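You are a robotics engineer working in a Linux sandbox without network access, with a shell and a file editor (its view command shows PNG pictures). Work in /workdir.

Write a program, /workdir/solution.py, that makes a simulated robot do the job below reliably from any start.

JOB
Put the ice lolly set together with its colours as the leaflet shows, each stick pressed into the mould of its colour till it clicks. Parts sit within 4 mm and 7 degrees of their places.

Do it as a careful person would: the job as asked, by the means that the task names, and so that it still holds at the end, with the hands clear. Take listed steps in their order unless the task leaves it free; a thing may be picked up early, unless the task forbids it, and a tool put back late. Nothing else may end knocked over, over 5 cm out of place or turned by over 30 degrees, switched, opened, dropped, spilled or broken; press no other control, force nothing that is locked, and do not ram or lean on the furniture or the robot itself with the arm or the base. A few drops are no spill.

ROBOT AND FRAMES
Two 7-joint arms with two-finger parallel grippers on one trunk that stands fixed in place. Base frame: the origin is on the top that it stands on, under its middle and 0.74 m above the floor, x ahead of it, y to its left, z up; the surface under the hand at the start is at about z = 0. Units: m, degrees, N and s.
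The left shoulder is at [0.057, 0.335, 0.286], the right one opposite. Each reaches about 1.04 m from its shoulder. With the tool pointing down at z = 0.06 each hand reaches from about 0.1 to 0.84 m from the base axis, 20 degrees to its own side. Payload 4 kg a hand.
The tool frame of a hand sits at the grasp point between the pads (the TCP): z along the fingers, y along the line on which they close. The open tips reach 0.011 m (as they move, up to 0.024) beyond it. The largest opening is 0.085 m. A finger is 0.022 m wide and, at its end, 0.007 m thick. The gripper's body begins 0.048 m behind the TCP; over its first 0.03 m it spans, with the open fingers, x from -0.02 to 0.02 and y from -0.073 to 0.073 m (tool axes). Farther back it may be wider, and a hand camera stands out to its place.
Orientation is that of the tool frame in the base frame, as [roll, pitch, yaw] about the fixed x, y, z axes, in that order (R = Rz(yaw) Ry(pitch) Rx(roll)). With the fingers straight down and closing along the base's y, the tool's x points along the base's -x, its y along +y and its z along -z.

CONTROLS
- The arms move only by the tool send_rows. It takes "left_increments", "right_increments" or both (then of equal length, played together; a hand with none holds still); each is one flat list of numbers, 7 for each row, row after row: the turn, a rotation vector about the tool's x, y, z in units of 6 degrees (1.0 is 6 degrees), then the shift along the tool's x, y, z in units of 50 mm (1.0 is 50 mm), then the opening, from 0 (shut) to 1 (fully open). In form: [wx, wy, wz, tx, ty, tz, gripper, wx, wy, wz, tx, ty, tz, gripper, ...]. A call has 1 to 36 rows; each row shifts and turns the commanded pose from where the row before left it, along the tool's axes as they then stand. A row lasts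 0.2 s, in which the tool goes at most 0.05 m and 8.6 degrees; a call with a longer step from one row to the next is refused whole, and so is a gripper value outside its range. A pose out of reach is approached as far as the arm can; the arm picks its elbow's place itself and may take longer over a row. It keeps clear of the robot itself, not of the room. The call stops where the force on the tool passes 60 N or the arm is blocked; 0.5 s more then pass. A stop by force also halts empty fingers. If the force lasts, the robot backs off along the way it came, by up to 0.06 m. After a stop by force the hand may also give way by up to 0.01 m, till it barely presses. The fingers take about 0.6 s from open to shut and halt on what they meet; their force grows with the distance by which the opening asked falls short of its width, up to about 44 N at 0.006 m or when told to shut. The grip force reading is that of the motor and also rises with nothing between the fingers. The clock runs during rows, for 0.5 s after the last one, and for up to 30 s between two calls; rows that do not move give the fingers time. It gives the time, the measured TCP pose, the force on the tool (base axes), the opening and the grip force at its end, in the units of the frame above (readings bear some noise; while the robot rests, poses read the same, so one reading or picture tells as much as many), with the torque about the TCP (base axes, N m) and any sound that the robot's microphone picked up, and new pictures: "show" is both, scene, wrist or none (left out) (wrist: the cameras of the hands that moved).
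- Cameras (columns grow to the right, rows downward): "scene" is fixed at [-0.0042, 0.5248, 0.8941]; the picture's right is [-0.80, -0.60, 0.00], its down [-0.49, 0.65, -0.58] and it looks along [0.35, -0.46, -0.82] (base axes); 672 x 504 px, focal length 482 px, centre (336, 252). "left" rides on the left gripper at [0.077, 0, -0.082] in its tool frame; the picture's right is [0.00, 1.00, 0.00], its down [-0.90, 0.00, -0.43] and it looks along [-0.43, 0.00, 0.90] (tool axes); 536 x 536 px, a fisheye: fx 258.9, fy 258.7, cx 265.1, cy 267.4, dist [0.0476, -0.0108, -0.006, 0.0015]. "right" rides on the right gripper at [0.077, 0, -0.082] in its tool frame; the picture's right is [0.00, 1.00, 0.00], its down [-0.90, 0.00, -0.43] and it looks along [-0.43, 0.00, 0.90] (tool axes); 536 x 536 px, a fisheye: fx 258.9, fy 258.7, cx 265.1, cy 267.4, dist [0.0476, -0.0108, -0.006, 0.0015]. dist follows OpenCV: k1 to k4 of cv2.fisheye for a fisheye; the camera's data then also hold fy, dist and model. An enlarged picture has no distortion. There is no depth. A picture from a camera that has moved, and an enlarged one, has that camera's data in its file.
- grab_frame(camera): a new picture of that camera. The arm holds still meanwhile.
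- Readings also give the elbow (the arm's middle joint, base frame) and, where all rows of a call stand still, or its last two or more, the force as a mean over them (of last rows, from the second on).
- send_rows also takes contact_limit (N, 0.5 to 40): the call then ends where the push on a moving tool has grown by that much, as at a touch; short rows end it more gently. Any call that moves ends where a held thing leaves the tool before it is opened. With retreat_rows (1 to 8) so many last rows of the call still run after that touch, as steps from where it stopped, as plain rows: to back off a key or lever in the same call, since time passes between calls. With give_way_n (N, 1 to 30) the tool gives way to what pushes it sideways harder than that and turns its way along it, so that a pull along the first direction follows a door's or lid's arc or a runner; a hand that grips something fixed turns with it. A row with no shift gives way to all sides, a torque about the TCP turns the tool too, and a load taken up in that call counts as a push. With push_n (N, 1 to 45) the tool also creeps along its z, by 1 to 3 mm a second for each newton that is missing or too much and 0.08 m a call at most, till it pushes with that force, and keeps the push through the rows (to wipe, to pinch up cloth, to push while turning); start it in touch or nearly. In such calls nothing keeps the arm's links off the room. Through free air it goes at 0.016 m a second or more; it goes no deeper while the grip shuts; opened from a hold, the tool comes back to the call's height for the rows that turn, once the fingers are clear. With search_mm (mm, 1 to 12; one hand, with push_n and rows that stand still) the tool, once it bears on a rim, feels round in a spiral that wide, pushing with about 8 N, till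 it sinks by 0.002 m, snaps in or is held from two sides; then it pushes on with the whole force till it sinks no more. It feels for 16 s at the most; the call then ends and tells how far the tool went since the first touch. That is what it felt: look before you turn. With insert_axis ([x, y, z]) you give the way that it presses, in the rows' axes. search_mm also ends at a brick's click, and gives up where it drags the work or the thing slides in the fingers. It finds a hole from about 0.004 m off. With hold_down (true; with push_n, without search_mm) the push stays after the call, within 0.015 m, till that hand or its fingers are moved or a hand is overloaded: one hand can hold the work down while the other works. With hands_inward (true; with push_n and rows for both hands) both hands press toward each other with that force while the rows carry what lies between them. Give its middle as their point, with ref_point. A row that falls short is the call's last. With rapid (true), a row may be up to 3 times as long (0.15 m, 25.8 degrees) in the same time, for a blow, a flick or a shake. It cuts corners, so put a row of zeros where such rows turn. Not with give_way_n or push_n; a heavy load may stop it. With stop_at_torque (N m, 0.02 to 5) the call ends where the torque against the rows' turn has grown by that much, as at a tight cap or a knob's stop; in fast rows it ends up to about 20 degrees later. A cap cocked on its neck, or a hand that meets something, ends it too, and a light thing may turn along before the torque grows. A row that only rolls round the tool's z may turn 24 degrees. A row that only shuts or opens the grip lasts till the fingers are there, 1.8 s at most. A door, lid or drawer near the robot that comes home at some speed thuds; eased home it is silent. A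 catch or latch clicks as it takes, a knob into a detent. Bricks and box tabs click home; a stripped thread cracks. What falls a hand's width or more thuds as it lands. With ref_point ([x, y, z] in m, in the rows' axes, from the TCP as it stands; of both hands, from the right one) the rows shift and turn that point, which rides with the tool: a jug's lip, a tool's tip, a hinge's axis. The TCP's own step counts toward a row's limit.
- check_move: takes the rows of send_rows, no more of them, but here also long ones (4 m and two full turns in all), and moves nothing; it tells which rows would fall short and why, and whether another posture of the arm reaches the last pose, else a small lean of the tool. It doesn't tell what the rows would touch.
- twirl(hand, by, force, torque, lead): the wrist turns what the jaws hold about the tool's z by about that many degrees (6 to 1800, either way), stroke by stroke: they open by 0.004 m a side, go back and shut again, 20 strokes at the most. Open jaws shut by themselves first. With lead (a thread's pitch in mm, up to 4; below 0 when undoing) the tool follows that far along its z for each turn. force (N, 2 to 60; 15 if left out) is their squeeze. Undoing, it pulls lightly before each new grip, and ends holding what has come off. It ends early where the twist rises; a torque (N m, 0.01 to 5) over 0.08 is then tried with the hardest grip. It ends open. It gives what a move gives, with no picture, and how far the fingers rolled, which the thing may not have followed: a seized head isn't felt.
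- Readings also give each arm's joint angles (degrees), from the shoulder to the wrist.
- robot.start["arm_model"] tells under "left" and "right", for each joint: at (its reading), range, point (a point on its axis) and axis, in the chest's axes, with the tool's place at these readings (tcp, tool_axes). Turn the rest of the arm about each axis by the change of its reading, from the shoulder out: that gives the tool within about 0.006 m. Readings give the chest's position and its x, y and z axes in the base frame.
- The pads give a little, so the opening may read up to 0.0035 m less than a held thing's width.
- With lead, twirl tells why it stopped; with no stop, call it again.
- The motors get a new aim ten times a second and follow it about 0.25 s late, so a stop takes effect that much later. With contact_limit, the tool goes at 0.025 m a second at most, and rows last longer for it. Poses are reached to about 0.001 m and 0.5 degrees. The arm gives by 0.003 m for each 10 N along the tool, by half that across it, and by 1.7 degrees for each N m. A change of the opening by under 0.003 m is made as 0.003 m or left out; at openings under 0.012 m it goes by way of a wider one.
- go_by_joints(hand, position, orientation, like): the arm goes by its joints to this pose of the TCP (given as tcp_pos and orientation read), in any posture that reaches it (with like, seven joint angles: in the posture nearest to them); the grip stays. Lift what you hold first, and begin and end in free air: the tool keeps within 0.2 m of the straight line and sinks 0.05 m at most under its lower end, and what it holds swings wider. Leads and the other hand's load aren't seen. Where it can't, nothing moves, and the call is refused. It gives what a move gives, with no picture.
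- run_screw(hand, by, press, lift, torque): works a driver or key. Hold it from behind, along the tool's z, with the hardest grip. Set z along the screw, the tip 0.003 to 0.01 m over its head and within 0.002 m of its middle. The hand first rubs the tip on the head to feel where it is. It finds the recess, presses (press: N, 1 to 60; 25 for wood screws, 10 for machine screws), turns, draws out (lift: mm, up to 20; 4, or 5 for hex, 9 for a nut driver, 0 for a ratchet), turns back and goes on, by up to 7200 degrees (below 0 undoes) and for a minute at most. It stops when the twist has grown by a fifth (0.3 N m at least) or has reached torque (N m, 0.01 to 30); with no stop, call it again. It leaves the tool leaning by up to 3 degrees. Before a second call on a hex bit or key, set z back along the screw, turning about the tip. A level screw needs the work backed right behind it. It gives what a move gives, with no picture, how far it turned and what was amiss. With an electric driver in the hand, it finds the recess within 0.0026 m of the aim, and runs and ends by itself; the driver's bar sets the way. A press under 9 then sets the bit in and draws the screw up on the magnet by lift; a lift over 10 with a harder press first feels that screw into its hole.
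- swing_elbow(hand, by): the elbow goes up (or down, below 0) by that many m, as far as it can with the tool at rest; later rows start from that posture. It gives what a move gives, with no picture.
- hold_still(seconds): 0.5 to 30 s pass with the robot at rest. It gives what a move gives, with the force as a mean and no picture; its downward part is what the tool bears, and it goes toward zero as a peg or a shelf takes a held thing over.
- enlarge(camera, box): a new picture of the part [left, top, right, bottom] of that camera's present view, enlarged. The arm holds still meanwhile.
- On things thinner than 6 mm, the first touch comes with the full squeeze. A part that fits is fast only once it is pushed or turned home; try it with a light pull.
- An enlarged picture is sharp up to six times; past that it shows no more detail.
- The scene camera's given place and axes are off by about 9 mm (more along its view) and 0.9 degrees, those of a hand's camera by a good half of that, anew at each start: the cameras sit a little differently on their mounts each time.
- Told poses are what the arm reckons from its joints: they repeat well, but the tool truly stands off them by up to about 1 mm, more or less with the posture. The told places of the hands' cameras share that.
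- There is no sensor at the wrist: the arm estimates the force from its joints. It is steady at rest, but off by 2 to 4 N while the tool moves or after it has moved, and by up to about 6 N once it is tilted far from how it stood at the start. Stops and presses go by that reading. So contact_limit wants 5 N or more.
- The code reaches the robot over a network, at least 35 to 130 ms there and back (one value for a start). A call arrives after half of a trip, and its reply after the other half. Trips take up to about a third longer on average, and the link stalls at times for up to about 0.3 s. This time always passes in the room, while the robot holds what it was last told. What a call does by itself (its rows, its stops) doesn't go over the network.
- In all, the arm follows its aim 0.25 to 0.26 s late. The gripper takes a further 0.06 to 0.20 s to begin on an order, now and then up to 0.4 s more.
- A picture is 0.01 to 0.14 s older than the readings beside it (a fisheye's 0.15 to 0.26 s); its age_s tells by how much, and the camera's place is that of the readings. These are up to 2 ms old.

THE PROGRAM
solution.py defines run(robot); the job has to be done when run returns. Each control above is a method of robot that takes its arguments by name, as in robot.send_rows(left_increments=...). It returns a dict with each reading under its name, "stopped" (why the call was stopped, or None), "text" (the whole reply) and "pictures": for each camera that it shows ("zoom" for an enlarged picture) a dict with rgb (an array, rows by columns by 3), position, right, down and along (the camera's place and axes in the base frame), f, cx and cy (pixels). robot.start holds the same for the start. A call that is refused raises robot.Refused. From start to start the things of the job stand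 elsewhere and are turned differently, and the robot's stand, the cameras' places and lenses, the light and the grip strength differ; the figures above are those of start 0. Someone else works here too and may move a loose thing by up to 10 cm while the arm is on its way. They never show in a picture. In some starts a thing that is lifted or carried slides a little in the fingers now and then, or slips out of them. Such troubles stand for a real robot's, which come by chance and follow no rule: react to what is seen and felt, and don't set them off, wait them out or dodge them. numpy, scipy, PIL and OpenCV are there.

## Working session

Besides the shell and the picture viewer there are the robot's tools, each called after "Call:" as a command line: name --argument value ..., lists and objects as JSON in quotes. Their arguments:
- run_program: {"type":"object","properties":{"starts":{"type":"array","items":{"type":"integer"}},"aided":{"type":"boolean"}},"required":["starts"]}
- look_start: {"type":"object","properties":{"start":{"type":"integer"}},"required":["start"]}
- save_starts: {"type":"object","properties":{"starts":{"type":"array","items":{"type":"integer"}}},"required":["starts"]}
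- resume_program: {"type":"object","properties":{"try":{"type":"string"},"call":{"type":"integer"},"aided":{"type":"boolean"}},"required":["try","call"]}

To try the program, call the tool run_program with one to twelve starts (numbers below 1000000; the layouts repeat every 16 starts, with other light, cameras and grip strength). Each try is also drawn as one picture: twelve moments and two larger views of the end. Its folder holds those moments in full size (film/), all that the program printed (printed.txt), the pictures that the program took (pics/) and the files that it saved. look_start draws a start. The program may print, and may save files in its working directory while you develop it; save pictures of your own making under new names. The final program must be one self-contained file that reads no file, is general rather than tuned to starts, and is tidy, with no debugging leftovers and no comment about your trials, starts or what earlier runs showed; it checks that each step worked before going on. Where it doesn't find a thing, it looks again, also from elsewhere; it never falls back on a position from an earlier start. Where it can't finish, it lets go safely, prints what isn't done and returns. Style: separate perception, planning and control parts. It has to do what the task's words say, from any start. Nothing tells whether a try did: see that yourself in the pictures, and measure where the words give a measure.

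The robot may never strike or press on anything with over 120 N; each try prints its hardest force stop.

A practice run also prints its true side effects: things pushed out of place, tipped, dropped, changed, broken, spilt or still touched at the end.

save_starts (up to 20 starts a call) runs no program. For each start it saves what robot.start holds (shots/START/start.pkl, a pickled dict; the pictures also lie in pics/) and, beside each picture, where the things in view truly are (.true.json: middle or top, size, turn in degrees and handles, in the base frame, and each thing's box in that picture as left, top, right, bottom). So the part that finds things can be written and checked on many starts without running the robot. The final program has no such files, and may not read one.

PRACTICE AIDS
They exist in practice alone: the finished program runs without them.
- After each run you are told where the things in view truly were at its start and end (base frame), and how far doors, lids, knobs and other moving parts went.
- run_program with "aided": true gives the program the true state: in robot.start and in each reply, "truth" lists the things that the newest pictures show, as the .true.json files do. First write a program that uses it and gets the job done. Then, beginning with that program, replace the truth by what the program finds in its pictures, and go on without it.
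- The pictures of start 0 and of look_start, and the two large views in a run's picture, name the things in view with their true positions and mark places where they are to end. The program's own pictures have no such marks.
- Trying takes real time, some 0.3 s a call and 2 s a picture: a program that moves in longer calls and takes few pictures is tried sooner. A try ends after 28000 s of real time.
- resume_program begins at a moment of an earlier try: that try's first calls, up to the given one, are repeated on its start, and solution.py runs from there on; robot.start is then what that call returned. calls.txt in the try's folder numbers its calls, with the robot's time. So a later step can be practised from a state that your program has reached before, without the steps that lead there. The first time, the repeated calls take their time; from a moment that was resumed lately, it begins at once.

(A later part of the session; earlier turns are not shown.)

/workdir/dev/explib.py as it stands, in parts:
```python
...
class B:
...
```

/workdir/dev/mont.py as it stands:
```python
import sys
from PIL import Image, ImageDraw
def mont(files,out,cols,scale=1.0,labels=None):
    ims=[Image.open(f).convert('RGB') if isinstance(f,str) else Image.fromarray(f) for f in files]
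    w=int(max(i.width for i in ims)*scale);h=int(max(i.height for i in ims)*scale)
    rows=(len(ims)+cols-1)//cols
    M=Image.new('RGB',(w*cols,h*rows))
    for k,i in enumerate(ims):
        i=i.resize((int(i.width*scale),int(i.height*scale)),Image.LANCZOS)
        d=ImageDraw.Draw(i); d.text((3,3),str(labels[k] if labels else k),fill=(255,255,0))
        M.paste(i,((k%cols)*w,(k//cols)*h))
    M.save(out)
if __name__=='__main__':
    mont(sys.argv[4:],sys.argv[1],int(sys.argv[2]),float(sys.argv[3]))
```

```bash
cd /workdir; head -c 3800 runs/004_start2/printed.txt; ls runs/004_start2; cat > /tmp/v.py <<'E'
import pickle,sys
sys.path.insert(0,'dev')
from mont import mont
S=pickle.load(open('runs/004_start2/shots_geo.pkl','rb'))
for i,s in enumerate(S): print(i,s['tag'],s['pic']['f'],end='; ')
idx=[i for i,s in enumerate(S) if s['tag'] in('stick','upstick','end','mould')]
mont([S[i]['pic']['rgb'] for i in idx],'view/a.png',4,0.9,idx)
idx=[1,5,13,15,19,22,23]
mont([S[i]['pic']['rgb'] for i in idx],'view/b.png',4,0.9,idx)
E
python3 /tmp/v.py
```

```text
right t 1.4 err mm [-0.2 -0.2 -0.3] deg [ 0.1 -0.3  0.1] F [-0.2, -0.1, 1.0] w 0.0851
time_s: 1.4
left_tcp_pos: [0.4398, 0.1343, 0.2759]
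left_orientation: [179.9, -0.1, -180.0]
left_contact_force: [0.0, 0.0, -0.2]
left_wrist_torque: [-0.02, 0.01, 0.0]
left_gripper_width: 0.0851
left_grasp_force: 0.0
left_joint angles: [3.1, 21.6, -34.1, 89.7, 12.5, 72.7, 140.8]
left_elbow: [0.211, 0.3279, 0.6779]
right_tcp_pos: [0.3498, -0.2502, 0.2497]
right_orientation: [-179.9, 0.3, 179.9]
right_contact_force: [-0.2, -0.1, 1.0]
right_wrist_torque: [-0.23, -0.02, 0.0]
right_gripper_width: 0.0851
right_grasp_force: 0.1
right_joint angles: [-51.4, 16.9, -80.9, 113.4, 18.8, 64.8, 142.6]
right_elbow: [0.124, -0.4281, 0.6901]
right joints allow a turn about the tool's z of: [330.0, -90.0]
chest position: [-0.0002, 0.0, 0.2858]
chest axes: [[1.0, 0.0, 0.0], [0.0, 1.0, 0.0], [0.0, 0.0, 1.0]]
dict_keys(['stopped', 'text', 'time_s', 'left_tcp_pos', 'left_orientation', 'left_contact_force', 'left_wrist_torque', 'left_gripper_width', 'left_grasp_force', 'left_joint angles', 'left_elbow', 'right_tcp_pos', 'right_orientation', 'right_contact_force', 'right_wrist_torque', 'right_gripper_width', 'right_grasp_force', 'right_joint angles', 'right_elbow', "right joints allow a turn about the tool's z of", 'chest position', 'chest axes', 'truth', 'pictures'])
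right t 2.2 err mm [ 0.2 -0.2  0. ] deg [ 0.  -0.1  0.1] F [0.2, -0.8, 1.3] w 0.0851
right t 4.5 err mm [-0.2 -0.2  0.7] deg [-0.53  0.1  -0.39] F [0.7, -0.8, 3.0] w 0.0851
right t 5.3 err mm [0.5 0.4 0.7] deg [ 0.13 -0.   -0.2 ] F [-0.1, -1.3, 2.3] w 0.0851
{'stopped': None, 'text': 'every row is in reach', 'every row is in reach': '', 'truth': [{'name': 'lolly stand base', 'centre': [0.311, 0.02, 0.008], 'size': [0.262, 0.128, 0.015], 'yaw': -90.0, 'tilt': 0, 'foot_top_z': [0.0, 0.015]}, {'name': 'stand end', 'centre': [0.339, 0.327, 0.028], 'size': [0.016, 0.09, 0.056], 'yaw': 132.0, 'tilt': 0, 'foot_top_z': [0.0, 0.056]}, {'name': 'stand end', 'centre': [0.537, 0.043, 0.028], 'size': [0.016, 0.09, 0.056], 'yaw': 52.0, 'tilt': 0, 'foot_top_z': [0.0, 0.056]}, {'name': 'mould rack', 'centre': [0.254, -0.257, 0.014], 'size': [0.246, 0.112, 0.027], 'yaw': 18.0, 'tilt': 0, 'foot_top_z': [0.0, 0.027]}, {'name': 'red lolly mould', 'centre': [0.156, 0.092, 0.04], 'size': [0.046, 0.026, 0.08], 'yaw': 117.0, 'tilt': 0, 'foot_top_z': [0.0, 0.08]}, {'name': 'orange lolly mould', 'centre': [0.424, 0.367, 0.04], 'size': [0.046, 0.026, 0.08], 'yaw': -5.0, 'tilt': 0, 'foot_top_z': [0.0, 0.08]}, {'name': 'yellow lolly mould', 'centre': [0.462, 0.091, 0.04], 'size': [0.046, 0.026, 0.08], 'yaw': 99.0, 'tilt': 0, 'foot_top_z': [0.0, 0.08]}, {'name': 'green lolly mould', 'centre': [0.556, 0.15, 0.04], 'size': [0.046, 0.026, 0.08], 'yaw': 142.0, 'tilt': 0, 'foot_top_z': [0.0, 0.08]}, {'name': 'blue lolly mould', 'centre': [0.59, -0.068, 0.04], 'size': [0.046, 0.026, 0.08], 'yaw': -89.0, 'tilt': 0, 'foot_top_z': [0.0, 0.08]}, {'name': 'purple lolly mould', 'centre': [0.453, 0.313, 0.04], 'size': [0.046, 0.026, 0.08], 'yaw': 81.0, 'tilt': 0, 'foot_top_z': [0.0, 0.08]}, {'name': 'red lolly stick',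 'centre': [0.571, -0.278, 0.018], 'size': [0.05, 0.03, 0.092], 'yaw': 130.0, 'tilt': 106, 'foot_top_z': [-0.009, 0.045]}, {'name': 'orange lolly stick', 'centre': [0.593, -0.385, 0.018], 'size': [0.05, 0.03, 0.092], 'yaw': -41.0, 'tilt': 106, 'foot_top_z': [-0.009, 0.045]}, {'name': 'yellow lolly stick', 'centre': [0.58, -0.163, 0.018], 'size': [0.05, 0.03, 0.092], 'yaw': -166.0, 'tilt': 106, 'foot_top_z': [-0.009, 0.045]}, {'name': 'green lolly stick', 'centre': [0.437, -0.06, 0.018], 'size': [0.05, 0.03, 0.092], 'yaw': -139.0, 'tilt': 106, 'foot_top_z': [-0.009, 0.045]}, {'name': 'blue lolly stick', 'centre': [0.394, -0.407, 0.018], 'scalls.txt
film
film.png
pics
printed.txt
shots_geo.pkl
solution.py
0 rack 258.9; 1 rack 451.1; 2 rack 258.9; 3 rack 451.1; 4 rack 258.9; 5 rack 451.1; 6 rack 258.9; 7 rack 451.1; 8 rack 258.9; 9 rack 451.1; 10 rack 258.9; 11 rack 451.1; 12 base 258.9; 13 base 406.1; 14 base 258.9; 15 base 406.1; 16 base 258.9; 17 base 406.1; 18 base 258.9; 19 base 406.1; 20 base 258.9; 21 base 406.1; 22 socket 714.6; 23 socket 714.6; 24 stick 946.4; 25 stick 946.4; 26 stick 946.4; 27 stick 946.4; 28 stick 946.4; 29 upstick 946.4; 30 upstick 946.4; 31 upstick 946.4; 32 end 816.4; 33 end 816.4; 34 end 816.4; 35 end 816.4; 36 mould 946.4; 37 mould 946.4; 38 mould 946.4; 39 mould 946.4; 
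```

View /workdir/view/a.png

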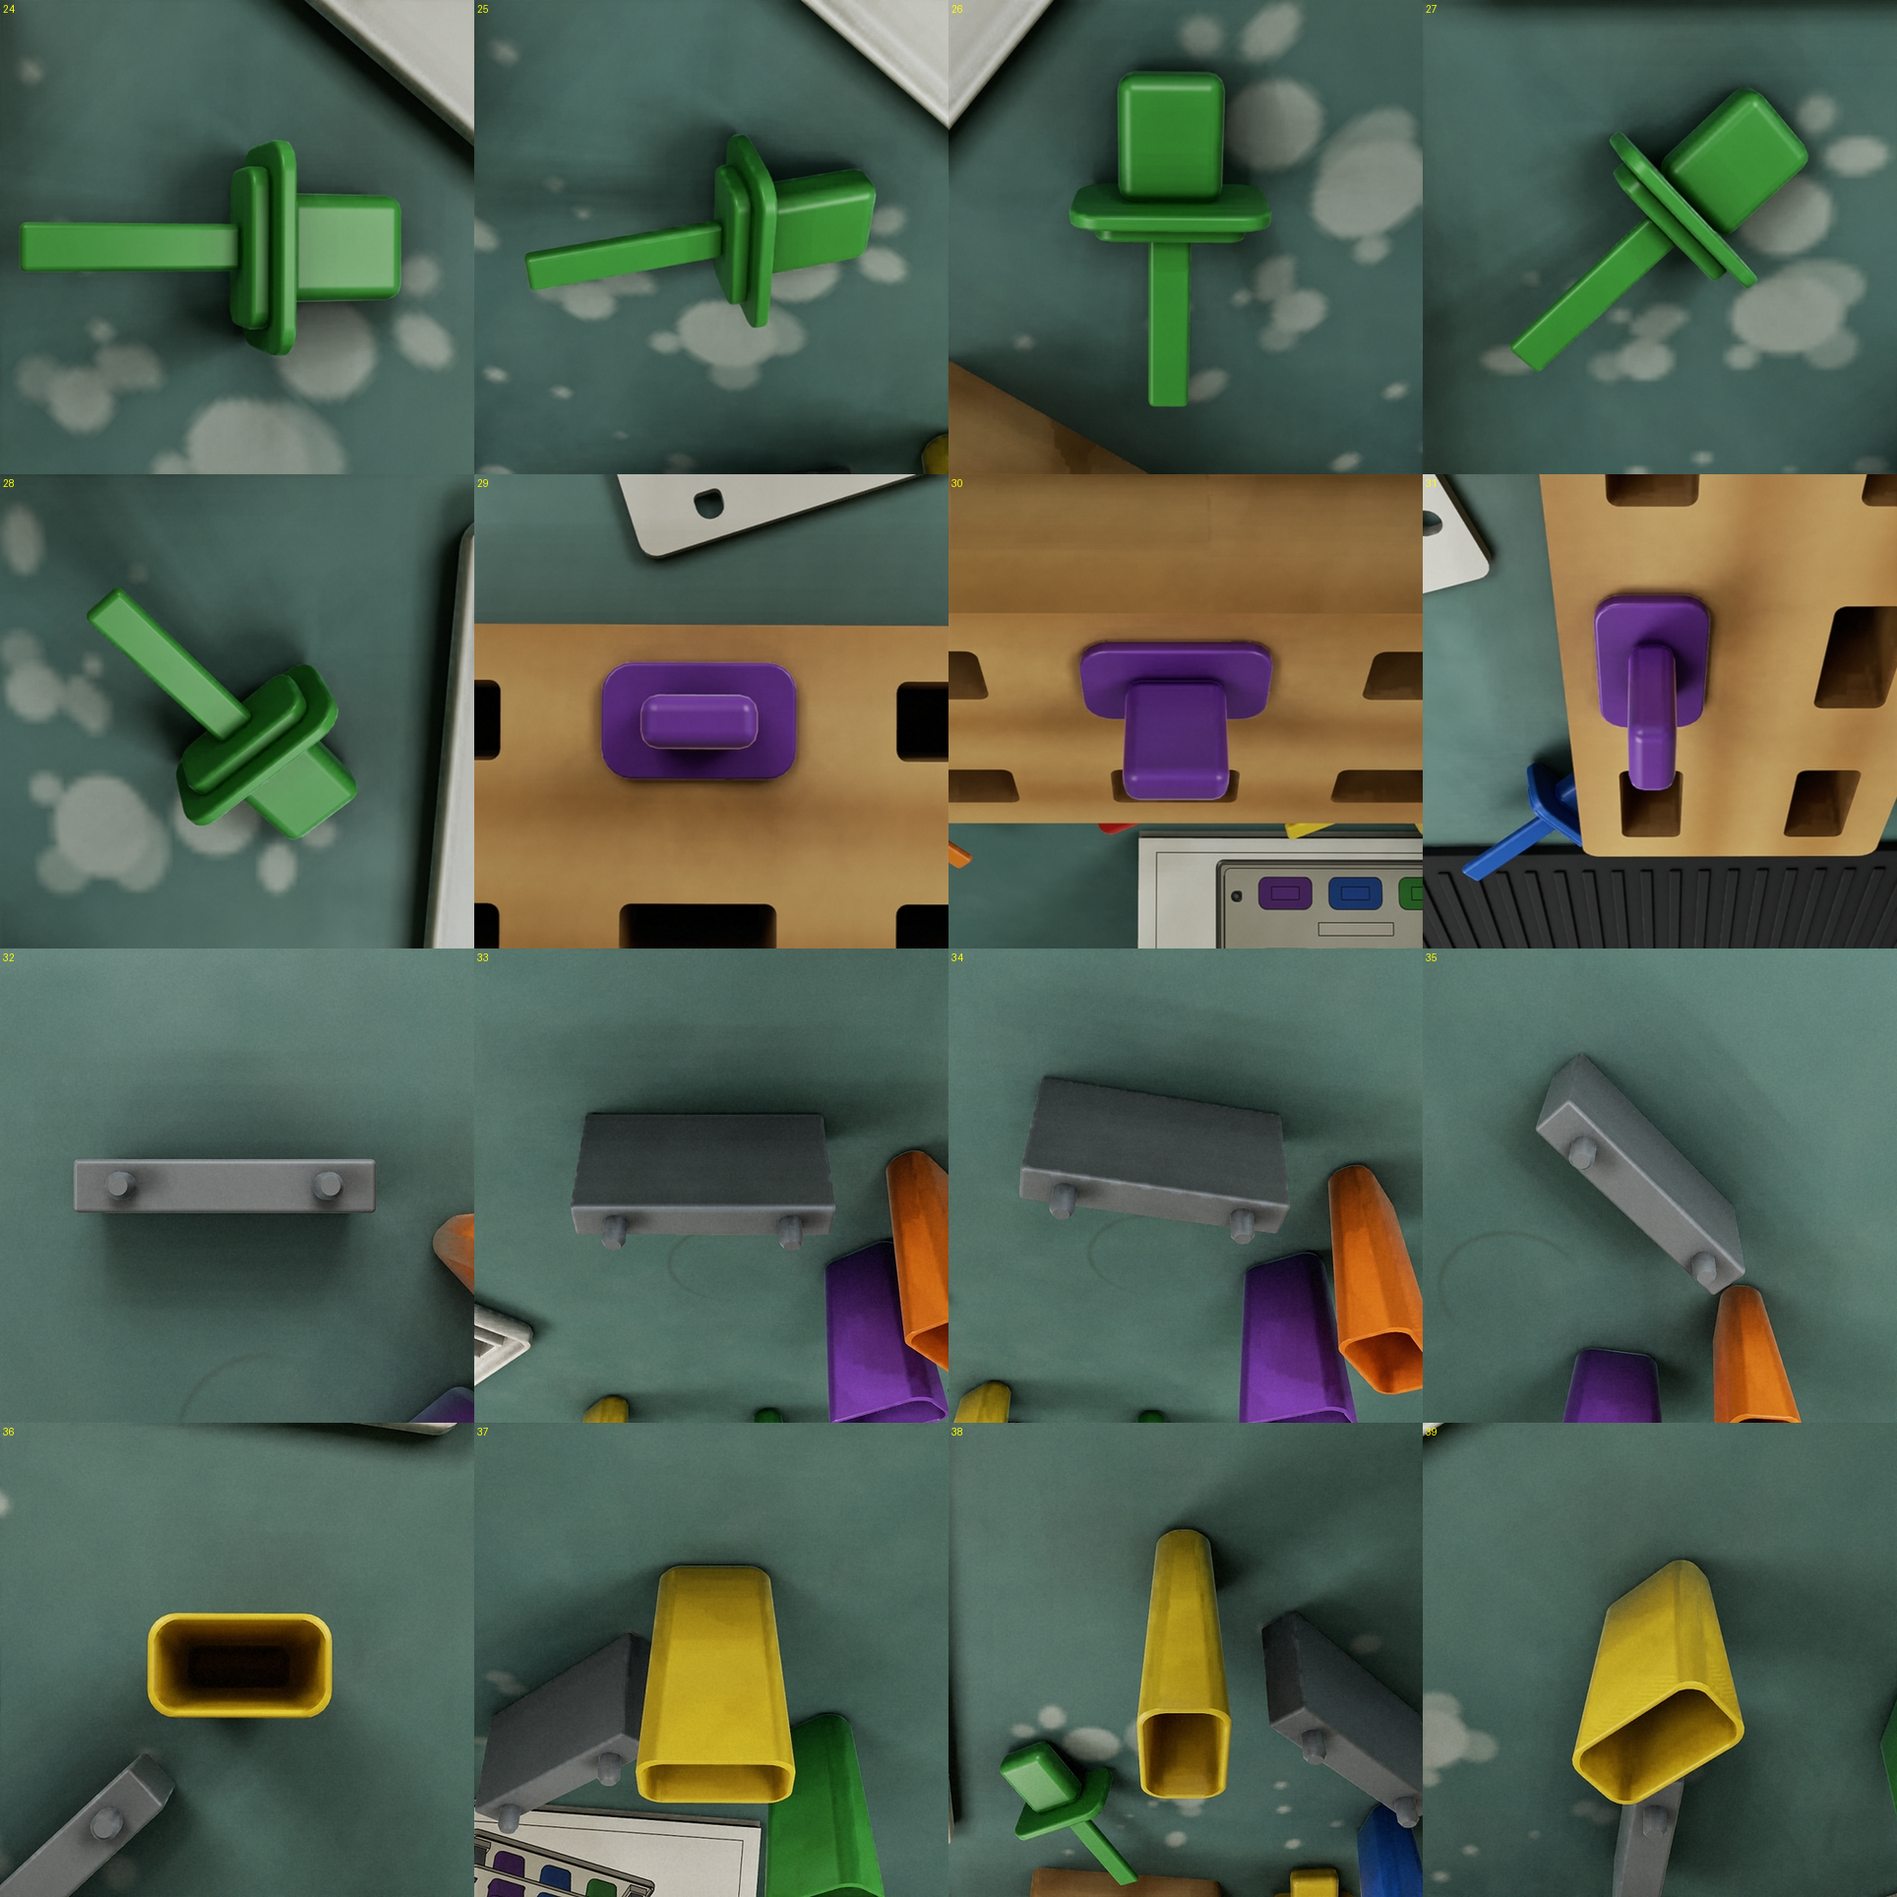

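View /workdir/view/b.png

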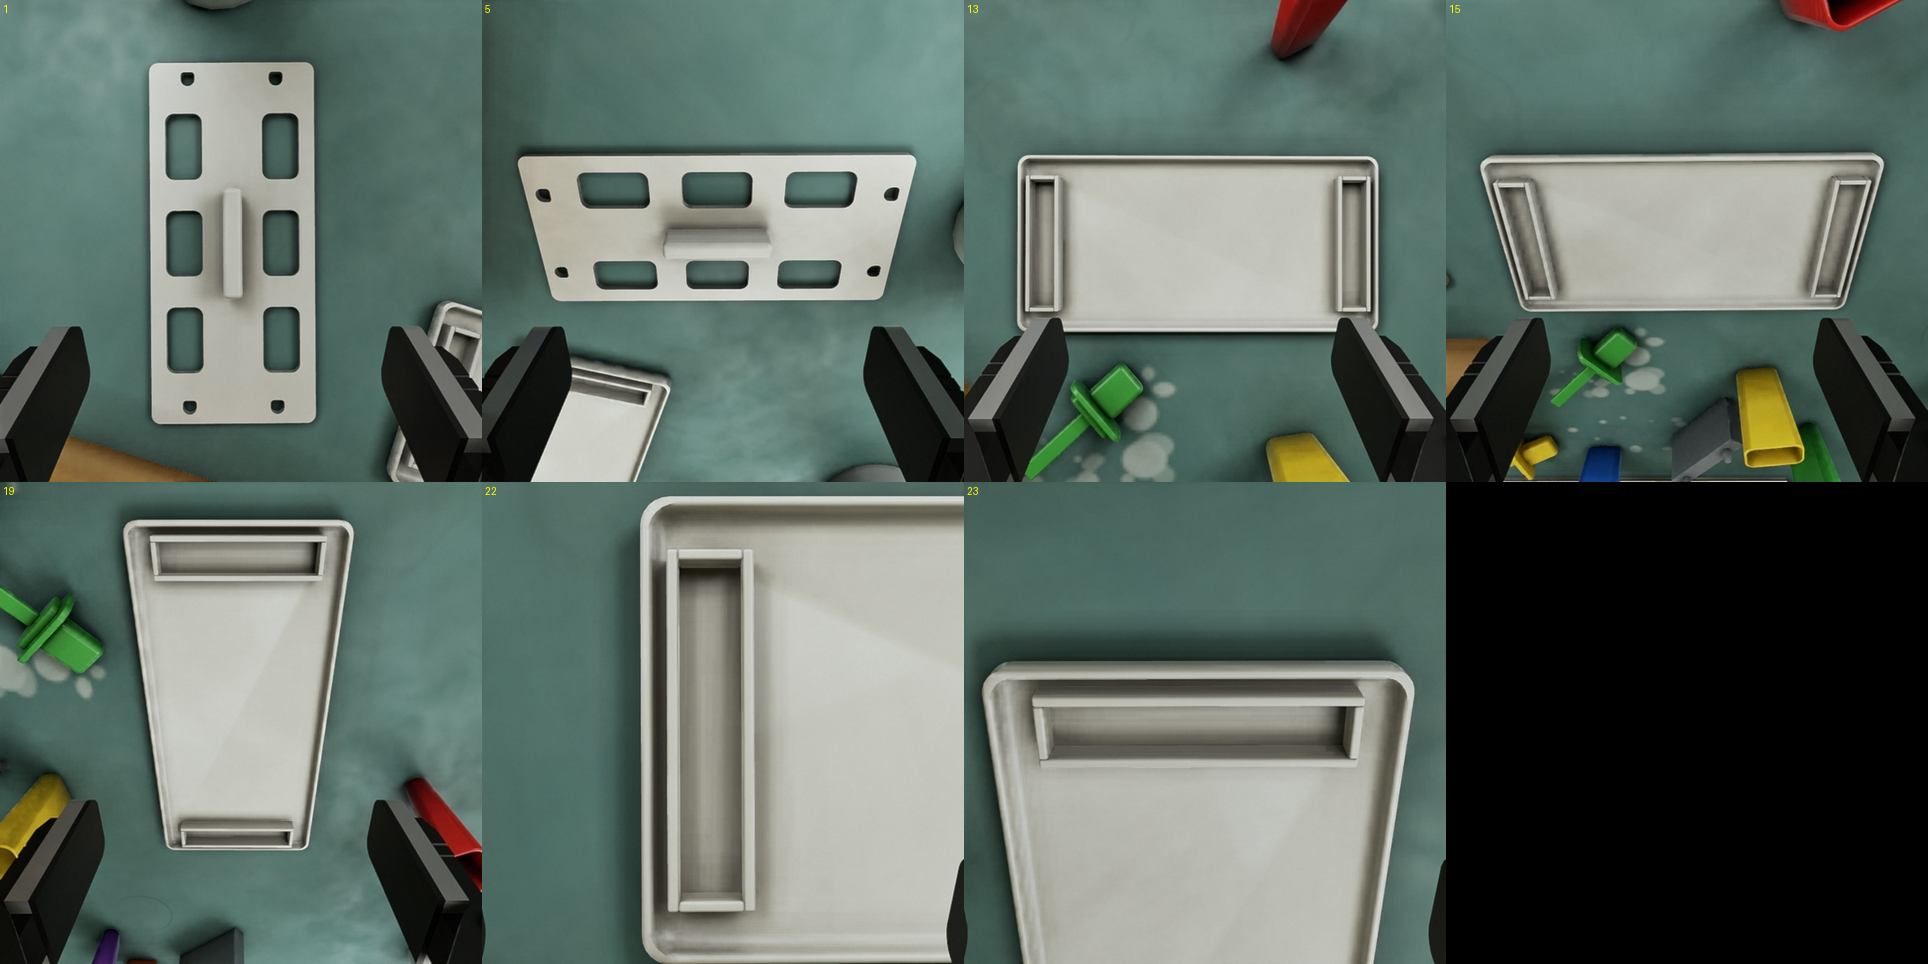

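```bash
cd /workdir; cat > dev/geofit.py <<'E'
import numpy as np, cv2, pickle, sys
from scipy.spatial.transform import Rotation as Rot
from scipy.optimize import least_squares
sys.path.insert(0,'/workdir/dev')
from mont import mont
def se3(v):
    T=np.eye(4);T[:3,:3]=Rot.from_rotvec(v[3:6]).as_matrix();T[:3,3]=v[:3];return T
def ring(sx,sy,r,z,cx=0,cy=0,n=4):
    P=[]
    for k,(a,b) in enumerate([(1,1),(-1,1),(-1,-1),(1,-1)]):
        for t in np.linspace(0,np.pi/2,n)+k*np.pi/2:
            P.append([cx+a*(sx/2-r)+r*np.cos(t),cy+b*(sy/2-r)+r*np.sin(t),z])
    return np.array(P)
def rbox(sx,sy,z0,z1,r,b=0,cx=0,cy=0):
    if b==0: return np.vstack([ring(sx,sy,r,z0,cx,cy),ring(sx,sy,r,z1,cx,cy)])
    q=.293*b
    return np.vstack([ring(sx-2*b,sy-2*b,r-b,z0,cx,cy),ring(sx-2*q,sy-2*q,r-q,z0+q,cx,cy),ring(sx,sy,r,z0+b,cx,cy),ring(sx,sy,r,z1-b,cx,cy),ring(sx-2*q,sy-2*q,r-q,z1-q,cx,cy),ring(sx-2*b,sy-2*b,r-b,z1,cx,cy)])
class V:
    def __init__(s,d):
        p=d['pic'];s.p=p;s.hand=d['hand'];s.tag=d['tag'];s.rgb=p['rgb'];s.img=cv2.GaussianBlur(p['rgb'].astype(np.float32),(0,0),0.7)
        R=np.c_[p['right'],p['down'],p['along']];u,_,vt=np.linalg.svd(R)
        s.T=np.eye(4);s.T[:3,:3]=u@vt;s.T[:3,3]=p['position'];s.tool=d['T']
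    def norm(s,P,C):
        T=s.T@C;Q=(P-T[:3,3])@T[:3,:3];return Q[:,:2]/Q[:,2:]
    def px(s,n,fs=1):
        p=s.p
        if 'dist' in p:
            r=np.linalg.norm(n,axis=1,keepdims=True)+1e-12;t=np.arctan(r);k=p['dist']
            n=n/r*t*(1+k[0]*t**2+k[1]*t**4+k[2]*t**6+k[3]*t**8)
        return n*[p['f']*fs,p.get('fy',p['f'])*fs]+[p['cx'],p['cy']]
def samples(v,C,T,pieces,loops,step):
    "returns list of (kind,piece,i,j,t)"
    out=[];H=[]
    for P in pieces:
        n=v.norm(P@T[:3,:3].T+T[:3,3],C);h=cv2.convexHull(n.astype(np.float32),returnPoints=False,clockwise=False)[:,0];H.append((n,h))
    off=np.cumsum([0]+[len(P) for P in pieces+loops]);f=v.p['f']
    for k,(n,h) in enumerate(H):
        for i,j in zip(h,np.roll(h,-1)):
            L=np.linalg.norm(n[i]-n[j])*f
            if L<1.5: continue
            m=max(1,int(L/step))
            for t in (np.arange(m)+.5)/m:
                q=n[i]*(1-t)+n[j]*t
                if any(kk!=k and cv2.pointPolygonTest((nn[hh]*f).astype(np.float32),tuple(q*f),True)>-2 for kk,(nn,hh) in enumerate(H)): continue
                out.append((off[k]+i,off[k]+j,t))
    for k,P in enumerate(loops):
        n=v.norm(P@T[:3,:3].T+T[:3,3],C);o=off[len(pieces)+k]
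        for i in range(len(P)):
            j=(i+1)%len(P);L=np.linalg.norm(n[i]-n[j])*f
            if L<1.5: continue
            m=max(1,int(L/step))
            for t in (np.arange(m)+.5)/m: out.append((o+i,o+j,t))
    return np.array(out)
def pts(S,A): return A[S[:,0].astype(int)]*(1-S[:,2:])+A[S[:,1].astype(int)]*S[:,2:]
def search(v,p,n,R,w):
    s=np.arange(-R,R+.01,.5);g=(p[:,None]+n[:,None]*s[None,:,None]).astype(np.float32)
    I=cv2.remap(v.img,g[...,0],g[...,1],cv2.INTER_CUBIC)
    d=I[:,2:]-I[:,:-2];D=np.linalg.norm(d@w,axis=2);s=s[1:-1]
    k=np.clip((D*np.exp(-.5*(s/R)**2)).argmax(1),1,len(s)-2);a=np.arange(len(p))
    y0,y1,y2=D[a,k-1],D[a,k],D[a,k+1];o=np.clip(.5*(y0-y2)/np.minimum(y0-2*y1+y2,-1e-6),-1,1)
    ok=(y1>3)&(p>3).all(1)&(p<532).all(1)&(y1>=y0)&(y1>=y2)
    return s[k]+o*.5,ok
def solve(items,P,free,Rs,half=-0.5):
    "items: (view, shapefn, posefn, weightmatrix); P: dict of params"
    keys=list(free)
    def cal(P,v): return se3(np.array([P.get(v.hand[0]+k,0) for k in ['x','y','z','a','b','c']]))
    def proj(P,v,sh,po,S,d=0):
        a,b=sh(P);A=np.vstack(a+b);T=po(P);S=S.copy();S[:,2]+=d
        return v.px(v.norm(pts(S,A)@T[:3,:3].T+T[:3,3],cal(P,v)),1+P.get(v.hand[0]+'f',0))+half+[P.get('du%d'%id(v),0),P.get('dv%d'%id(v),0)]
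    for R in Rs:
        obs=[]
        for v,sh,po,w in items:
            a,b=sh(P);S=samples(v,cal(P,v),po(P),a,b,5);p=proj(P,v,sh,po,S);t=proj(P,v,sh,po,S,1e-3)-p;t/=np.linalg.norm(t,axis=1,keepdims=True);n=np.c_[t[:,1],-t[:,0]]
            o,ok=search(v,p,n,R,w);obs.append((v,sh,po,S[ok],n[ok],(p+n*o[:,None])[ok]))
        def res(x):
            Q=dict(P);Q.update(zip(keys,x))
            return np.concatenate([((proj(Q,v,sh,po,S)-q)*n).sum(1) for v,sh,po,S,n,q in obs]+[np.array([Q[k]*.5 for k in keys if k[:2] in('du','dv')])])
        x=np.array([P.setdefault(k,0) for k in keys],float)
        r0=res(x);J=np.array([(res(x+np.eye(len(x))[i]*1e-6)-r0)/1e-6 for i in range(len(x))]).T;dx=np.zeros(len(x))
        for it in range(15):
            r=r0+J@dx;W=1/(1+(r/max(.5,R/5))**2);dx=-np.linalg.solve(J.T@(J*W[:,None])+1e-3*np.eye(len(x)),J.T@(W*r0))
        P.update(zip(keys,x+dx));r=res(x+dx)
    print('med abs res',np.median(abs(r)),len(r))
    ims=[]
    for v,sh,po,S,n,q in obs:
        p=proj(P,v,sh,po,S);e=((p-q)*n).sum(1);im=cv2.resize(v.rgb,None,fx=2,fy=2,interpolation=cv2.INTER_CUBIC)
        for a,ee in zip(p,e): cv2.circle(im,tuple(int(z) for z in (a*2+.5)*16),20,(255,0,255) if abs(ee)<1 else (255,0,0),-1,cv2.LINE_AA,4)
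        ims.append(im)
        A=np.linalg.lstsq(n[abs(e)<2],e[abs(e)<2],rcond=None)[0]
        print(v.tag,'%.2f'%np.median(abs(e)),np.round(A,1),end=' | ')
    print()
    return ims
def flat(n): return lambda P:se3(np.array([P[n+'X'],P[n+'Y'],P.get(n+'Z',0),0,0,P[n+'A']]))
def rack(P):
    L=[ring(P['rl'],P['rw'],P['rr'],P['rt'])]
    for a in(-1,0,1):
        for b in(-1,1): L.append(ring(P['wl'],P['ww'],P['wr'],P['rt'],a*P['wx'],b*P['wy']))
    for a in(-1,1):
        for b in(-1,1): L.append(ring(P['pl'],P['pw'],P['pr'],P['rt'],a*P['px'],b*P['py']))
    return [],L
def base(P): return [rbox(P['bl'],P['bw'],P['b0'],P['bh'],P['br'])],[]
def mould(P): return [np.vstack([ring(P['m0l'],P['m0w'],P['m0r'],0),ring(P['m1l'],P['m1w'],P['m1r'],P['mh'])])],[ring(P['mil'],P['miw'],P['mir'],P['mh'])]
def end(P): return [rbox(P['ew'],P['el'],0,P['eh'],.0005)]+[np.vstack([ring(P['pd'],P['pd'],P['pd']/2,z,0,s*P['ey']) for z in(P['eh'],P['e1'])]+[ring(P['pd1'],P['pd1'],P['pd1']/2,P['e2'],0,s*P['ey'])]) for s in(-1,1)],[]
def stick(P): return [rbox(P['hl'],P['hw'],P['ct'],P['h1'],P['hr'],P['hb']),rbox(P['cl'],P['cw'],0,P['ct'],P['cr'],.001),rbox(P['gl'],P['gw'],-P['gt'],0.001,P['gr'],.001),rbox(P['dl'],P['dw'],-P['d1'],0,.001,.0008)],[]
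def lying(n):
    def f(P):
        T=np.eye(4);T[:3,:3]=Rot.from_euler('xz',[P[n+'T'],P[n+'A']]).as_matrix();T[:3,3]=[P[n+'X'],P[n+'Y'],P[n+'Z']];return T
    return f
if __name__=='__main__':
    S=[V(d) for d in pickle.load(open('/workdir/runs/004_start2/shots_geo.pkl','rb'))]
    P=dict(rl=.246,rw=.112,rr=.006,rt=.005,wl=.044,ww=.024,wr=.005,wx=.066,wy=.033,pl=.009,pw=.009,pr=.003,px=.112,py=.03,
      bl=.262,bw=.128,bh=.011,b0=0,br=.008,KX=.254,KY=-.257,KA=np.radians(18),BX=.311,BY=.02,BA=np.radians(-90))
    I=np.eye(3)
    it=[(S[i],rack,flat('K'),I) for i in range(1,12,2)]+[(S[i],base,flat('B'),I) for i in [13,15,17,19,21]]
    cal=['rx','ry','rz','ra','rb','rc']
    P['rl_']=0
    solve([(v,(lambda P:([],rack(P)[1][:1])) if s is rack else s,p,w) for v,s,p,w in it],P,cal,[20,14,8,5])
    solve(it,P,cal+['KX','KY','KA','BX','BY','BA'],[5,4])
    ims=solve(it,P,cal+'KX KY KA BX BY BA rl rw rr rt wl ww wr wx wy pl pw pr px py bl bw bh br'.split(),[4,3,3,2.5])
    print({k:round(v*1000,2) for k,v in P.items()})
    pickle.dump(P,open('/tmp/P1.pkl','wb'))
    mont([ims[i] for i in(0,2,7,9)],'/workdir/view/a.png',2,.8)
E
python3 dev/geofit.py
```

```text
med abs res 0.7224881551443217 2301
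rack 1.28 [ 1.4 -0.9] | rack 1.76 [0.3 1.7] | rack 3.13 [-0.1  1.7] | rack 0.56 [0.8 0. ] | rack 0.91 [-0.6 -1.1] | rack 0.69 [-1.5  0.1] | base 0.50 [ 0.3 -0.5] | base 0.62 [-0.2  0.4] | base 0.23 [-0.1 -0.2] | base 1.77 [-1.6  1.5] | base 0.33 [-0.6  0.6] | 
med abs res 0.4818096731232635 4056
rack 0.44 [ 0.2 -0.7] | rack 0.42 [-0.3 -0.5] | rack 0.88 [-0.2  1. ] | rack 0.38 [-0.2  0. ] | rack 0.35 [ 0.2 -0.3] | rack 0.59 [-0.1  0.5] | base 1.08 [ 0.1 -1.2] | base 0.79 [ 0.4 -0.3] | base 0.31 [ 0.2 -0.9] | base 1.00 [-1.3  0.4] | base 0.17 [0.1 0.2] | 
med abs res 0.21836070072462774 3825
rack 0.24 [ 0.2 -0.3] | rack 0.18 [-0.3  0.1] | rack 0.19 [-0.2  0.2] | rack 0.33 [-0.2 -0.7] | rack 0.31 [0.2 0.3] | rack 0.12 [-0.1  0.1] | base 0.33 [ 0.2 -0.4] | base 0.48 [ 0.4 -0.2] | base 0.15 [-0.  -0.5] | base 0.14 [-1.5 -0.1] | base 0.20 [0.4 0. ] | 
{'rl': np.float64(247.71), 'rw': np.float64(112.89), 'rr': np.float64(5.7), 'rt': np.float64(3.13), 'wl': np.float64(45.23), 'ww': np.float64(25.07), 'wr': np.float64(5.64), 'wx': np.float64(66.42), 'wy': np.float64(33.15), 'pl': np.float64(9.34), 'pw': np.float64(9.29), 'pr': np.float64(3.5), 'px': np.float64(112.69), 'py': np.float64(30.17), 'bl': np.float64(263.34), 'bw': np.float64(128.34), 'bh': np.float64(9.73), 'b0': 0, 'br': np.float64(7.11), 'KX': np.float64(254.75), 'KY': np.float64(-257.92), 'KA': np.float64(323.32), 'BX': np.float64(311.35), 'BY': np.float64(19.93), 'BA': np.float64(-1556.37), 'rl_': 0, 'rx': np.float64(-1.57), 'ry': np.float64(-1.53), 'rz': np.float64(0.11), 'ra': np.float64(1.31), 'rb': np.float64(5.07), 'rc': np.float64(-10.44)}
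```

```bash
cd /workdir; cat > dev/geofit2.py <<'E'
from geofit import *
S=[V(d) for d in pickle.load(open('/workdir/runs/004_start2/shots_geo.pkl','rb'))]
P=pickle.load(open('/tmp/P1.pkl','rb'));I=np.eye(3)
def show(keys): print({k:round(float(P[k])*1000,2) for k in keys})
cal=['rx','ry','rz','ra','rb','rc']
P.update(px=.112,py=.03,wx=.066,wy=.033,rl=.246,rw=.112)
it=[(S[i],rack,flat('K'),I) for i in range(1,12,2)]+[(S[i],base,flat('B'),I) for i in [13,15,17,19,21]]
P.update(hl=.025,hw=.012,ct=.004,h1=.034,hr=.003,hb=.002,cl=.05,cw=.03,cr=.007,gl=.039,gw=.019,gt=.006,gr=.004,dl=.01,dw=.004,d1=.058,SX=.437,SY=-.06,SZ=.015,SA=np.radians(-139),ST=np.radians(106))
P['SX']-=.012*np.cos(np.radians(-49));P['SY']-=.012*np.sin(np.radians(-49))
P.update(UX=.441,UY=-.255,UZ=.064,UA=np.radians(-90))
G=np.array([[-.5,1,-.5],[-1,0,1]]).T*.7
fr=cal+'KX KY KA BX BY BA rr rt wl ww wr pl pw pr bl bw bh br'.split()
solve(it,P,fr,[4,3,3,2.5]);show(fr)
st=[(S[i],stick,lying('S'),G) for i in range(24,29)];up=[(S[i],stick_up:=(lambda P:(stick(P)[0][:2],[])),flat('U'),G) for i in (29,30,31)]
solve(st+up,P,'SX SY SZ SA ST UX UY UZ UA'.split(),[25,18,12,8,5])
f2='SX SY SZ SA ST UX UY UZ UA hl hw ct h1 hr cl cw cr gl gw gt gr dl dw d1'.split()
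ims=solve(st+up,P,f2,[10,8,6,5,4]);show(f2)
ims=solve(st+up+it,P,f2+fr,[4,3]);show(f2+fr)
P.update(ew=.016,el=.09,eh=.047,pd=.008,pd1=.006,e1=.053,e2=.056,ey=.03,EX=.339,EY=.327,EA=np.radians(132),m0l=.038,m0w=.019,m0r=.005,m1l=.046,m1w=.026,m1r=.006,mh=.08,mil=.042,miw=.022,mir=.004,MX=.462,MY=.091,MA=np.radians(99))
le=[(S[i],end,flat('E'),np.array([[1,-.5,-.5]]).T) for i in(32,33,34,35)]+[(S[i],lambda P:(mould(P)[0],[]),flat('M'),np.array([[.5,.5,-1]]).T) for i in(36,37,38,39)]
lc=['lx','ly','lz','la','lb','lc']
solve(le,P,lc[:3],[30,20,14]);solve(le,P,lc,[14,10,6])
f3=lc+'EX EY EA MX MY MA ew eh m0l m0w m0r m1r m1w'.split()
im2=solve(le,P,f3,[6,5,4,3]);show(f3)
pickle.dump(P,open('/tmp/P2.pkl','wb'))
mont([i[200:880,200:880] for i in [ims[0],ims[1],ims[4],ims[6],im2[1],im2[3],im2[5],im2[6]]],'/workdir/view/a.png',4,.7)
E
cd dev; python3 geofit2.py
```

```text
med abs res 0.22869928705754006 3876
rack 0.24 [ 0.2 -0.3] | rack 0.21 [-0.3  0.1] | rack 0.19 [-0.3  0.2] | rack 0.38 [-0.2 -0.7] | rack 0.32 [0.2 0.3] | rack 0.14 [-0. -0.] | base 0.32 [ 0.2 -0.4] | base 0.47 [ 0.4 -0.2] | base 0.14 [-0.  -0.4] | base 0.14 [-1.5 -0.1] | base 0.21 [0.4 0. ] | 
{'rx': -1.55, 'ry': -1.58, 'rz': 1.89, 'ra': 1.11, 'rb': 5.04, 'rc': -10.29, 'KX': 254.76, 'KY': -257.92, 'KA': 323.29, 'BX': 311.34, 'BY': 19.93, 'BA': -1556.45, 'rr': 5.52, 'rt': 3.19, 'wl': 44.9, 'ww': 24.9, 'wr': 5.59, 'pl': 9.2, 'pw': 9.23, 'pr': 3.47, 'bl': 261.6, 'bw': 127.51, 'bh': 9.7, 'br': 7.12}
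med abs res 0.9158759344188064 982
stick 0.71 [-0.3 -0.6] | stick 0.50 [ 0.1 -0.5] | stick 1.22 [ 1.1 -0.4] | stick 1.95 [0.3 1.4] | stick 1.10 [0.6 0.4] | upstick 0.75 [-0.1 -0.5] | upstick 0.81 [ 0.1 -0.1] | upstick 0.54 [0.6 0.3] | 
med abs res 0.4495476292366038 1081
stick 0.32 [ 0.1 -3.7] | stick 0.35 [ 0.4 -0.4] | stick 0.34 [0.3 0.4] | stick 1.17 [0.4 1.1] | stick 0.94 [ 0.9 -0.6] | upstick 0.21 [-0.1 -0.2] | upstick 0.22 [ 0.2 -0.1] | upstick 0.71 [1.3 0.4] | 
{'SX': 430.82, 'SY': -54.42, 'SZ': 15.38, 'SA': -2417.7, 'ST': 1851.12, 'UX': 441.32, 'UY': -255.68, 'UZ': 61.3, 'UA': -1559.23, 'hl': 25.67, 'hw': 11.41, 'ct': 3.92, 'h1': 35.08, 'hr': 3.77, 'cl': 49.74, 'cw': 29.75, 'cr': 7.13, 'gl': 38.62, 'gw': 18.7, 'gt': 4.68, 'gr': 5.81, 'dl': 10.24, 'dw': 3.87, 'd1': 55.14}
med abs res 0.27145060251452413 5058
stick 0.39 [-0.2 -2.8] | stick 0.22 [ 0.3 -0.2] | stick 0.19 [-0.1 -0.1] | stick 0.91 [0.4 0.9] | stick 0.32 [0.3 0. ] | upstick 0.10 [-0.1 -0. ] | upstick 0.16 [0.1 0. ] | upstick 0.21 [-0.  0.] | rack 0.25 [ 0.2 -0.3] | rack 0.19 [-0.3  0.1] | rack 0.26 [-0.4  0.2] | rack 0.43 [-0.3 -0.7] | rack 0.34 [0.4 0.3] | rack 0.15 [-0.2 -0. ] | base 0.44 [ 0.3 -0.4] | base 0.41 [ 0.3 -0.2] | base 0.10 [-0.  -0.6] | base 1.29 [-1.5 -0.1] | base 0.23 [0.2 0. ] | 
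{'SX': 430.77, 'SY': -54.14, 'SZ': 15.26, 'SA': -2425.82, 'ST': 1850.96, 'UX': 441.26, 'UY': -255.44, 'UZ': 61.25, 'UA': -1564.45, 'hl': 25.63, 'hw': 11.55, 'ct': 3.95, 'h1': 35.09, 'hr': 3.72, 'cl': 49.62, 'cw': 29.74, 'cr': 7.14, 'gl': 38.57, 'gw': 18.93, 'gt': 4.68, 'gr': 5.92, 'dl': 10.73, 'dw': 3.41, 'd1': 55.21, 'rx': -0.55, 'ry': -1.93, 'rz': 1.96, 'ra': -0.05, 'rb': 1.7, 'rc': -6.5, 'KX': 254.77, 'KY': -257.89, 'KA': 319.07, 'BX': 311.27, 'BY': 19.88, 'BA': -1560.16, 'rr': 5.52, 'rt': 3.14, 'wl': 44.9, 'ww': 24.9, 'wr': 5.62, 'pl': 9.23, 'pw': 9.19, 'pr': 3.37, 'bl': 261.54, 'bw': 127.44, 'bh': 9.85, 'br': 7.21}
med abs res 3.4389815852574235 789
end 2.58 [69.   1.9] | end 4.26 [5.  0.7] | end 5.13 [3.5 1.4] | end 1.67 [-0.6  1.1] | mould 1.73 [-1.5 -1.1] | mould 3.54 [-0.6 -2.7] | mould 6.98 [ 1.4 -0.3] | mould 1.42 [ 0.8 -1.5] | 
med abs res 1.143621990894954 483
end 2.64 [7.7 0. ] | end 0.41 [ 1.2 -0.2] | end 1.80 [0.7 1.5] | end 0.64 [-1.5 -0.7] | mould 0.15 [ 0.  -0.2] | mould 3.56 [-1.3 -0.3] | mould 1.26 [0.2 2.3] | mould 1.83 [ 0.5 -1.6] | 
med abs res 0.22231383311069008 679
end 0.37 [-0.8 -0. ] | end 0.48 [ 0.  -0.4] | end 0.40 [0.1 0.4] | end 0.26 [-0.8 -0.7] | mould 0.14 [ 0.1 -0. ] | mould 0.14 [-0.1 -1.5] | mould 0.16 [0.1 0.2] | mould 0.22 [-0.1 -0.1] | 
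{'lx': -0.2, 'ly': 2.49, 'lz': -9.6, 'la': 10.95, 'lb': -5.94, 'lc': -6.72, 'EX': 337.44, 'EY': 327.6, 'EA': 2311.6, 'MX': 461.09, 'MY': 92.93, 'MA': 1732.92, 'ew': 15.86, 'eh': 44.49, 'm0l': 37.68, 'm0w': 17.85, 'm0r': 7.54, 'm1r': 6.75, 'm1w': 25.89}
```

View /workdir/view/a.png

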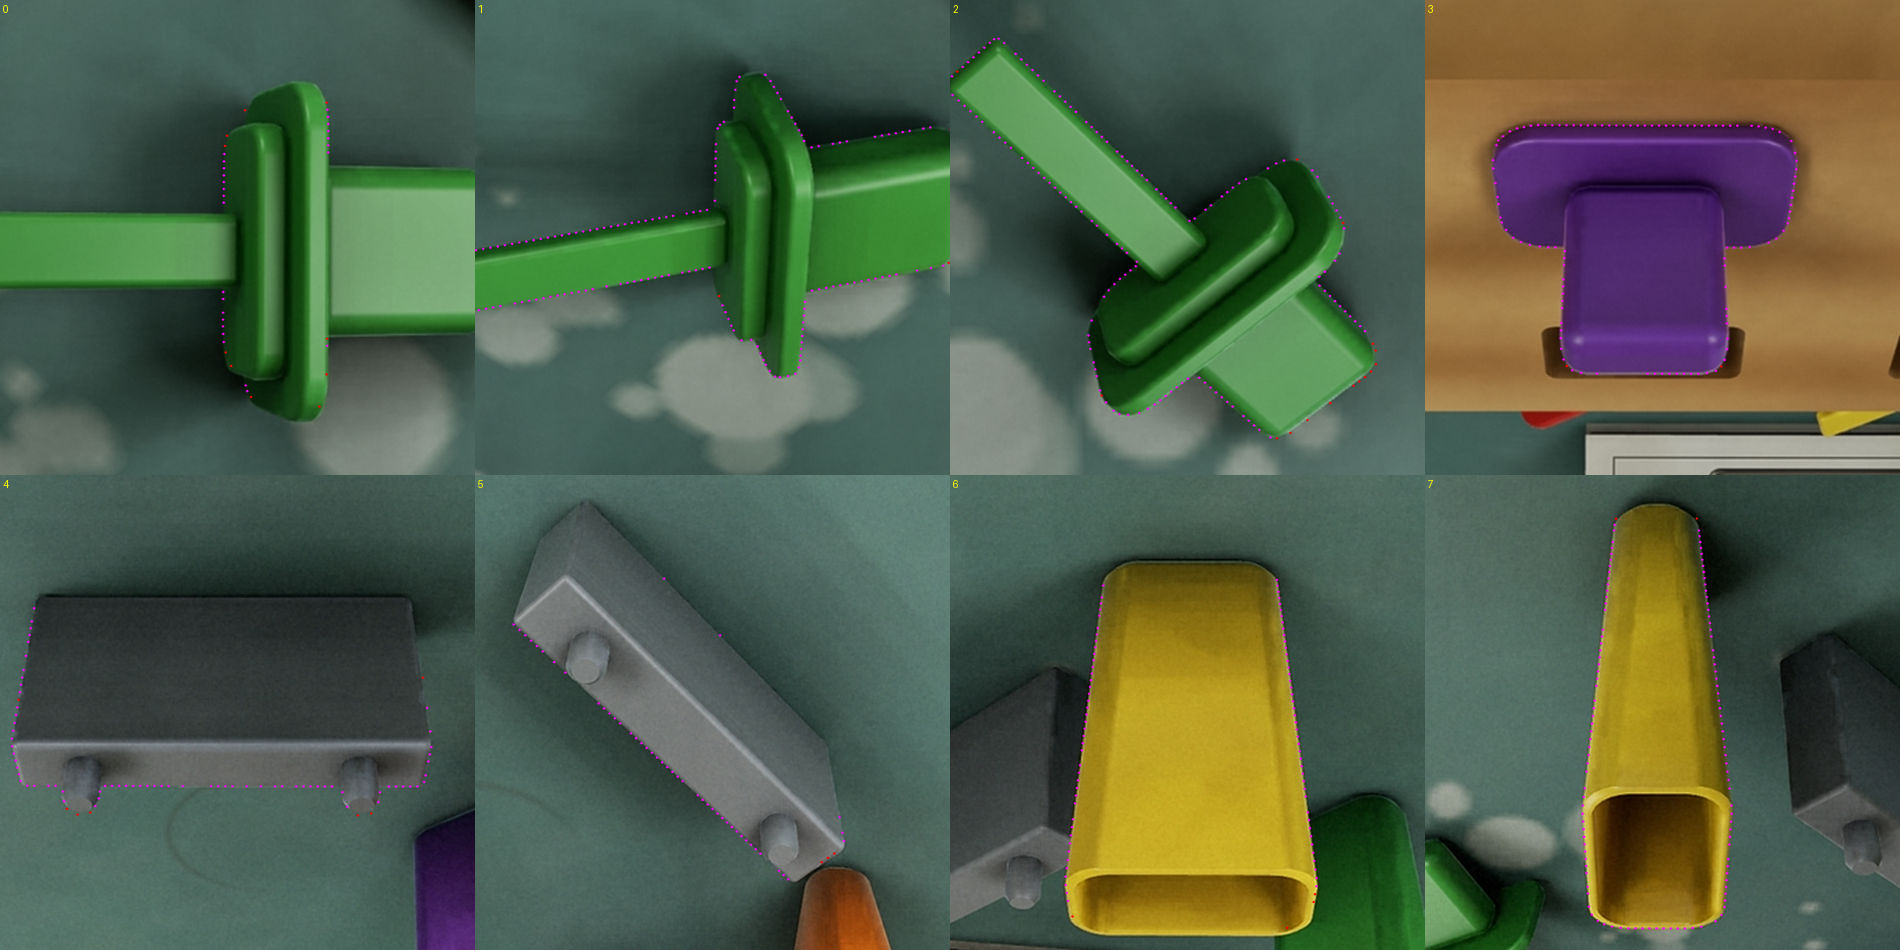

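```bash
cd /workdir; cat > dev/geofit3.py <<'E'
from geofit import *
S=[V(d) for d in pickle.load(open('/workdir/runs/004_start2/shots_geo.pkl','rb'))]
P=pickle.load(open('/tmp/P2.pkl','rb'))
def cal(v): return se3(np.array([P.get(v.hand[0]+k,0) for k in ['x','y','z','a','b','c']]))
def rect(v,T,o,u,w,ur,wr,k=12):
    a=np.arange(ur[0],ur[1],1/k);b=np.arange(wr[0],wr[1],1/k);A,B=np.meshgrid(a,b)
    X=(np.array(o)+A.reshape(-1,1)*u+B.reshape(-1,1)*w)/1000
    p=(v.px(v.norm(X@T[:3,:3].T+T[:3,3],cal(v)))-.5).reshape(*A.shape,2).astype(np.float32)
    im=cv2.remap(v.rgb,p[...,0],p[...,1],cv2.INTER_CUBIC)
    im=np.clip((im.astype(float)-im.min())*255/(im.max()-im.min()),0,255).astype(np.uint8)
    for x in range(int(ur[0]),int(ur[1])):
        cv2.line(im,(int((x-ur[0])*k),0),(int((x-ur[0])*k),14 if x%5==0 else 7),(255,0,0),1)
        if x%10==0: cv2.putText(im,str(x),(int((x-ur[0])*k)-8,28),0,.45,(255,0,0),1)
    for x in range(int(wr[0]),int(wr[1])):
        cv2.line(im,(0,int((x-wr[0])*k)),(14 if x%5==0 else 7,int((x-wr[0])*k)),(255,0,0),1)
        if x%10==0: cv2.putText(im,str(x),(16,int((x-wr[0])*k)+4),0,.45,(255,0,0),1)
    return im
ex,ey,ez=np.eye(3)
ims=[rect(S[22],flat('B')(P),[0,0,15],ex,ey,(92,138),(20,66)),
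rect(S[23],flat('B')(P),[0,0,15],ex,ey,(92,138),(20,66)),
rect(S[5],flat('K')(P),[0,0,27],ex,ey,(0,46),(-23,23)),
rect(S[1],flat('K')(P),[0,0,27],ex,ey,(0,46),(-23,23)),
rect(S[36],flat('M')(P),[0,0,80],ex,ey,(-16,30),(-23,23)),
rect(S[33],flat('E')(P),[0,0,0],ey,ez,(8,54),(20,66)),
rect(S[32],flat('E')(P),[0,0,46],ey,ex,(8,54),(-23,23)),
rect(S[1],flat('K')(P),[0,0,4],ex,ey,(80,126),(14,60)),
]
mont(ims,'/workdir/view/a.png',4,.87)
E
cd dev; python3 geofit3.py
```

```text
(no output)
```

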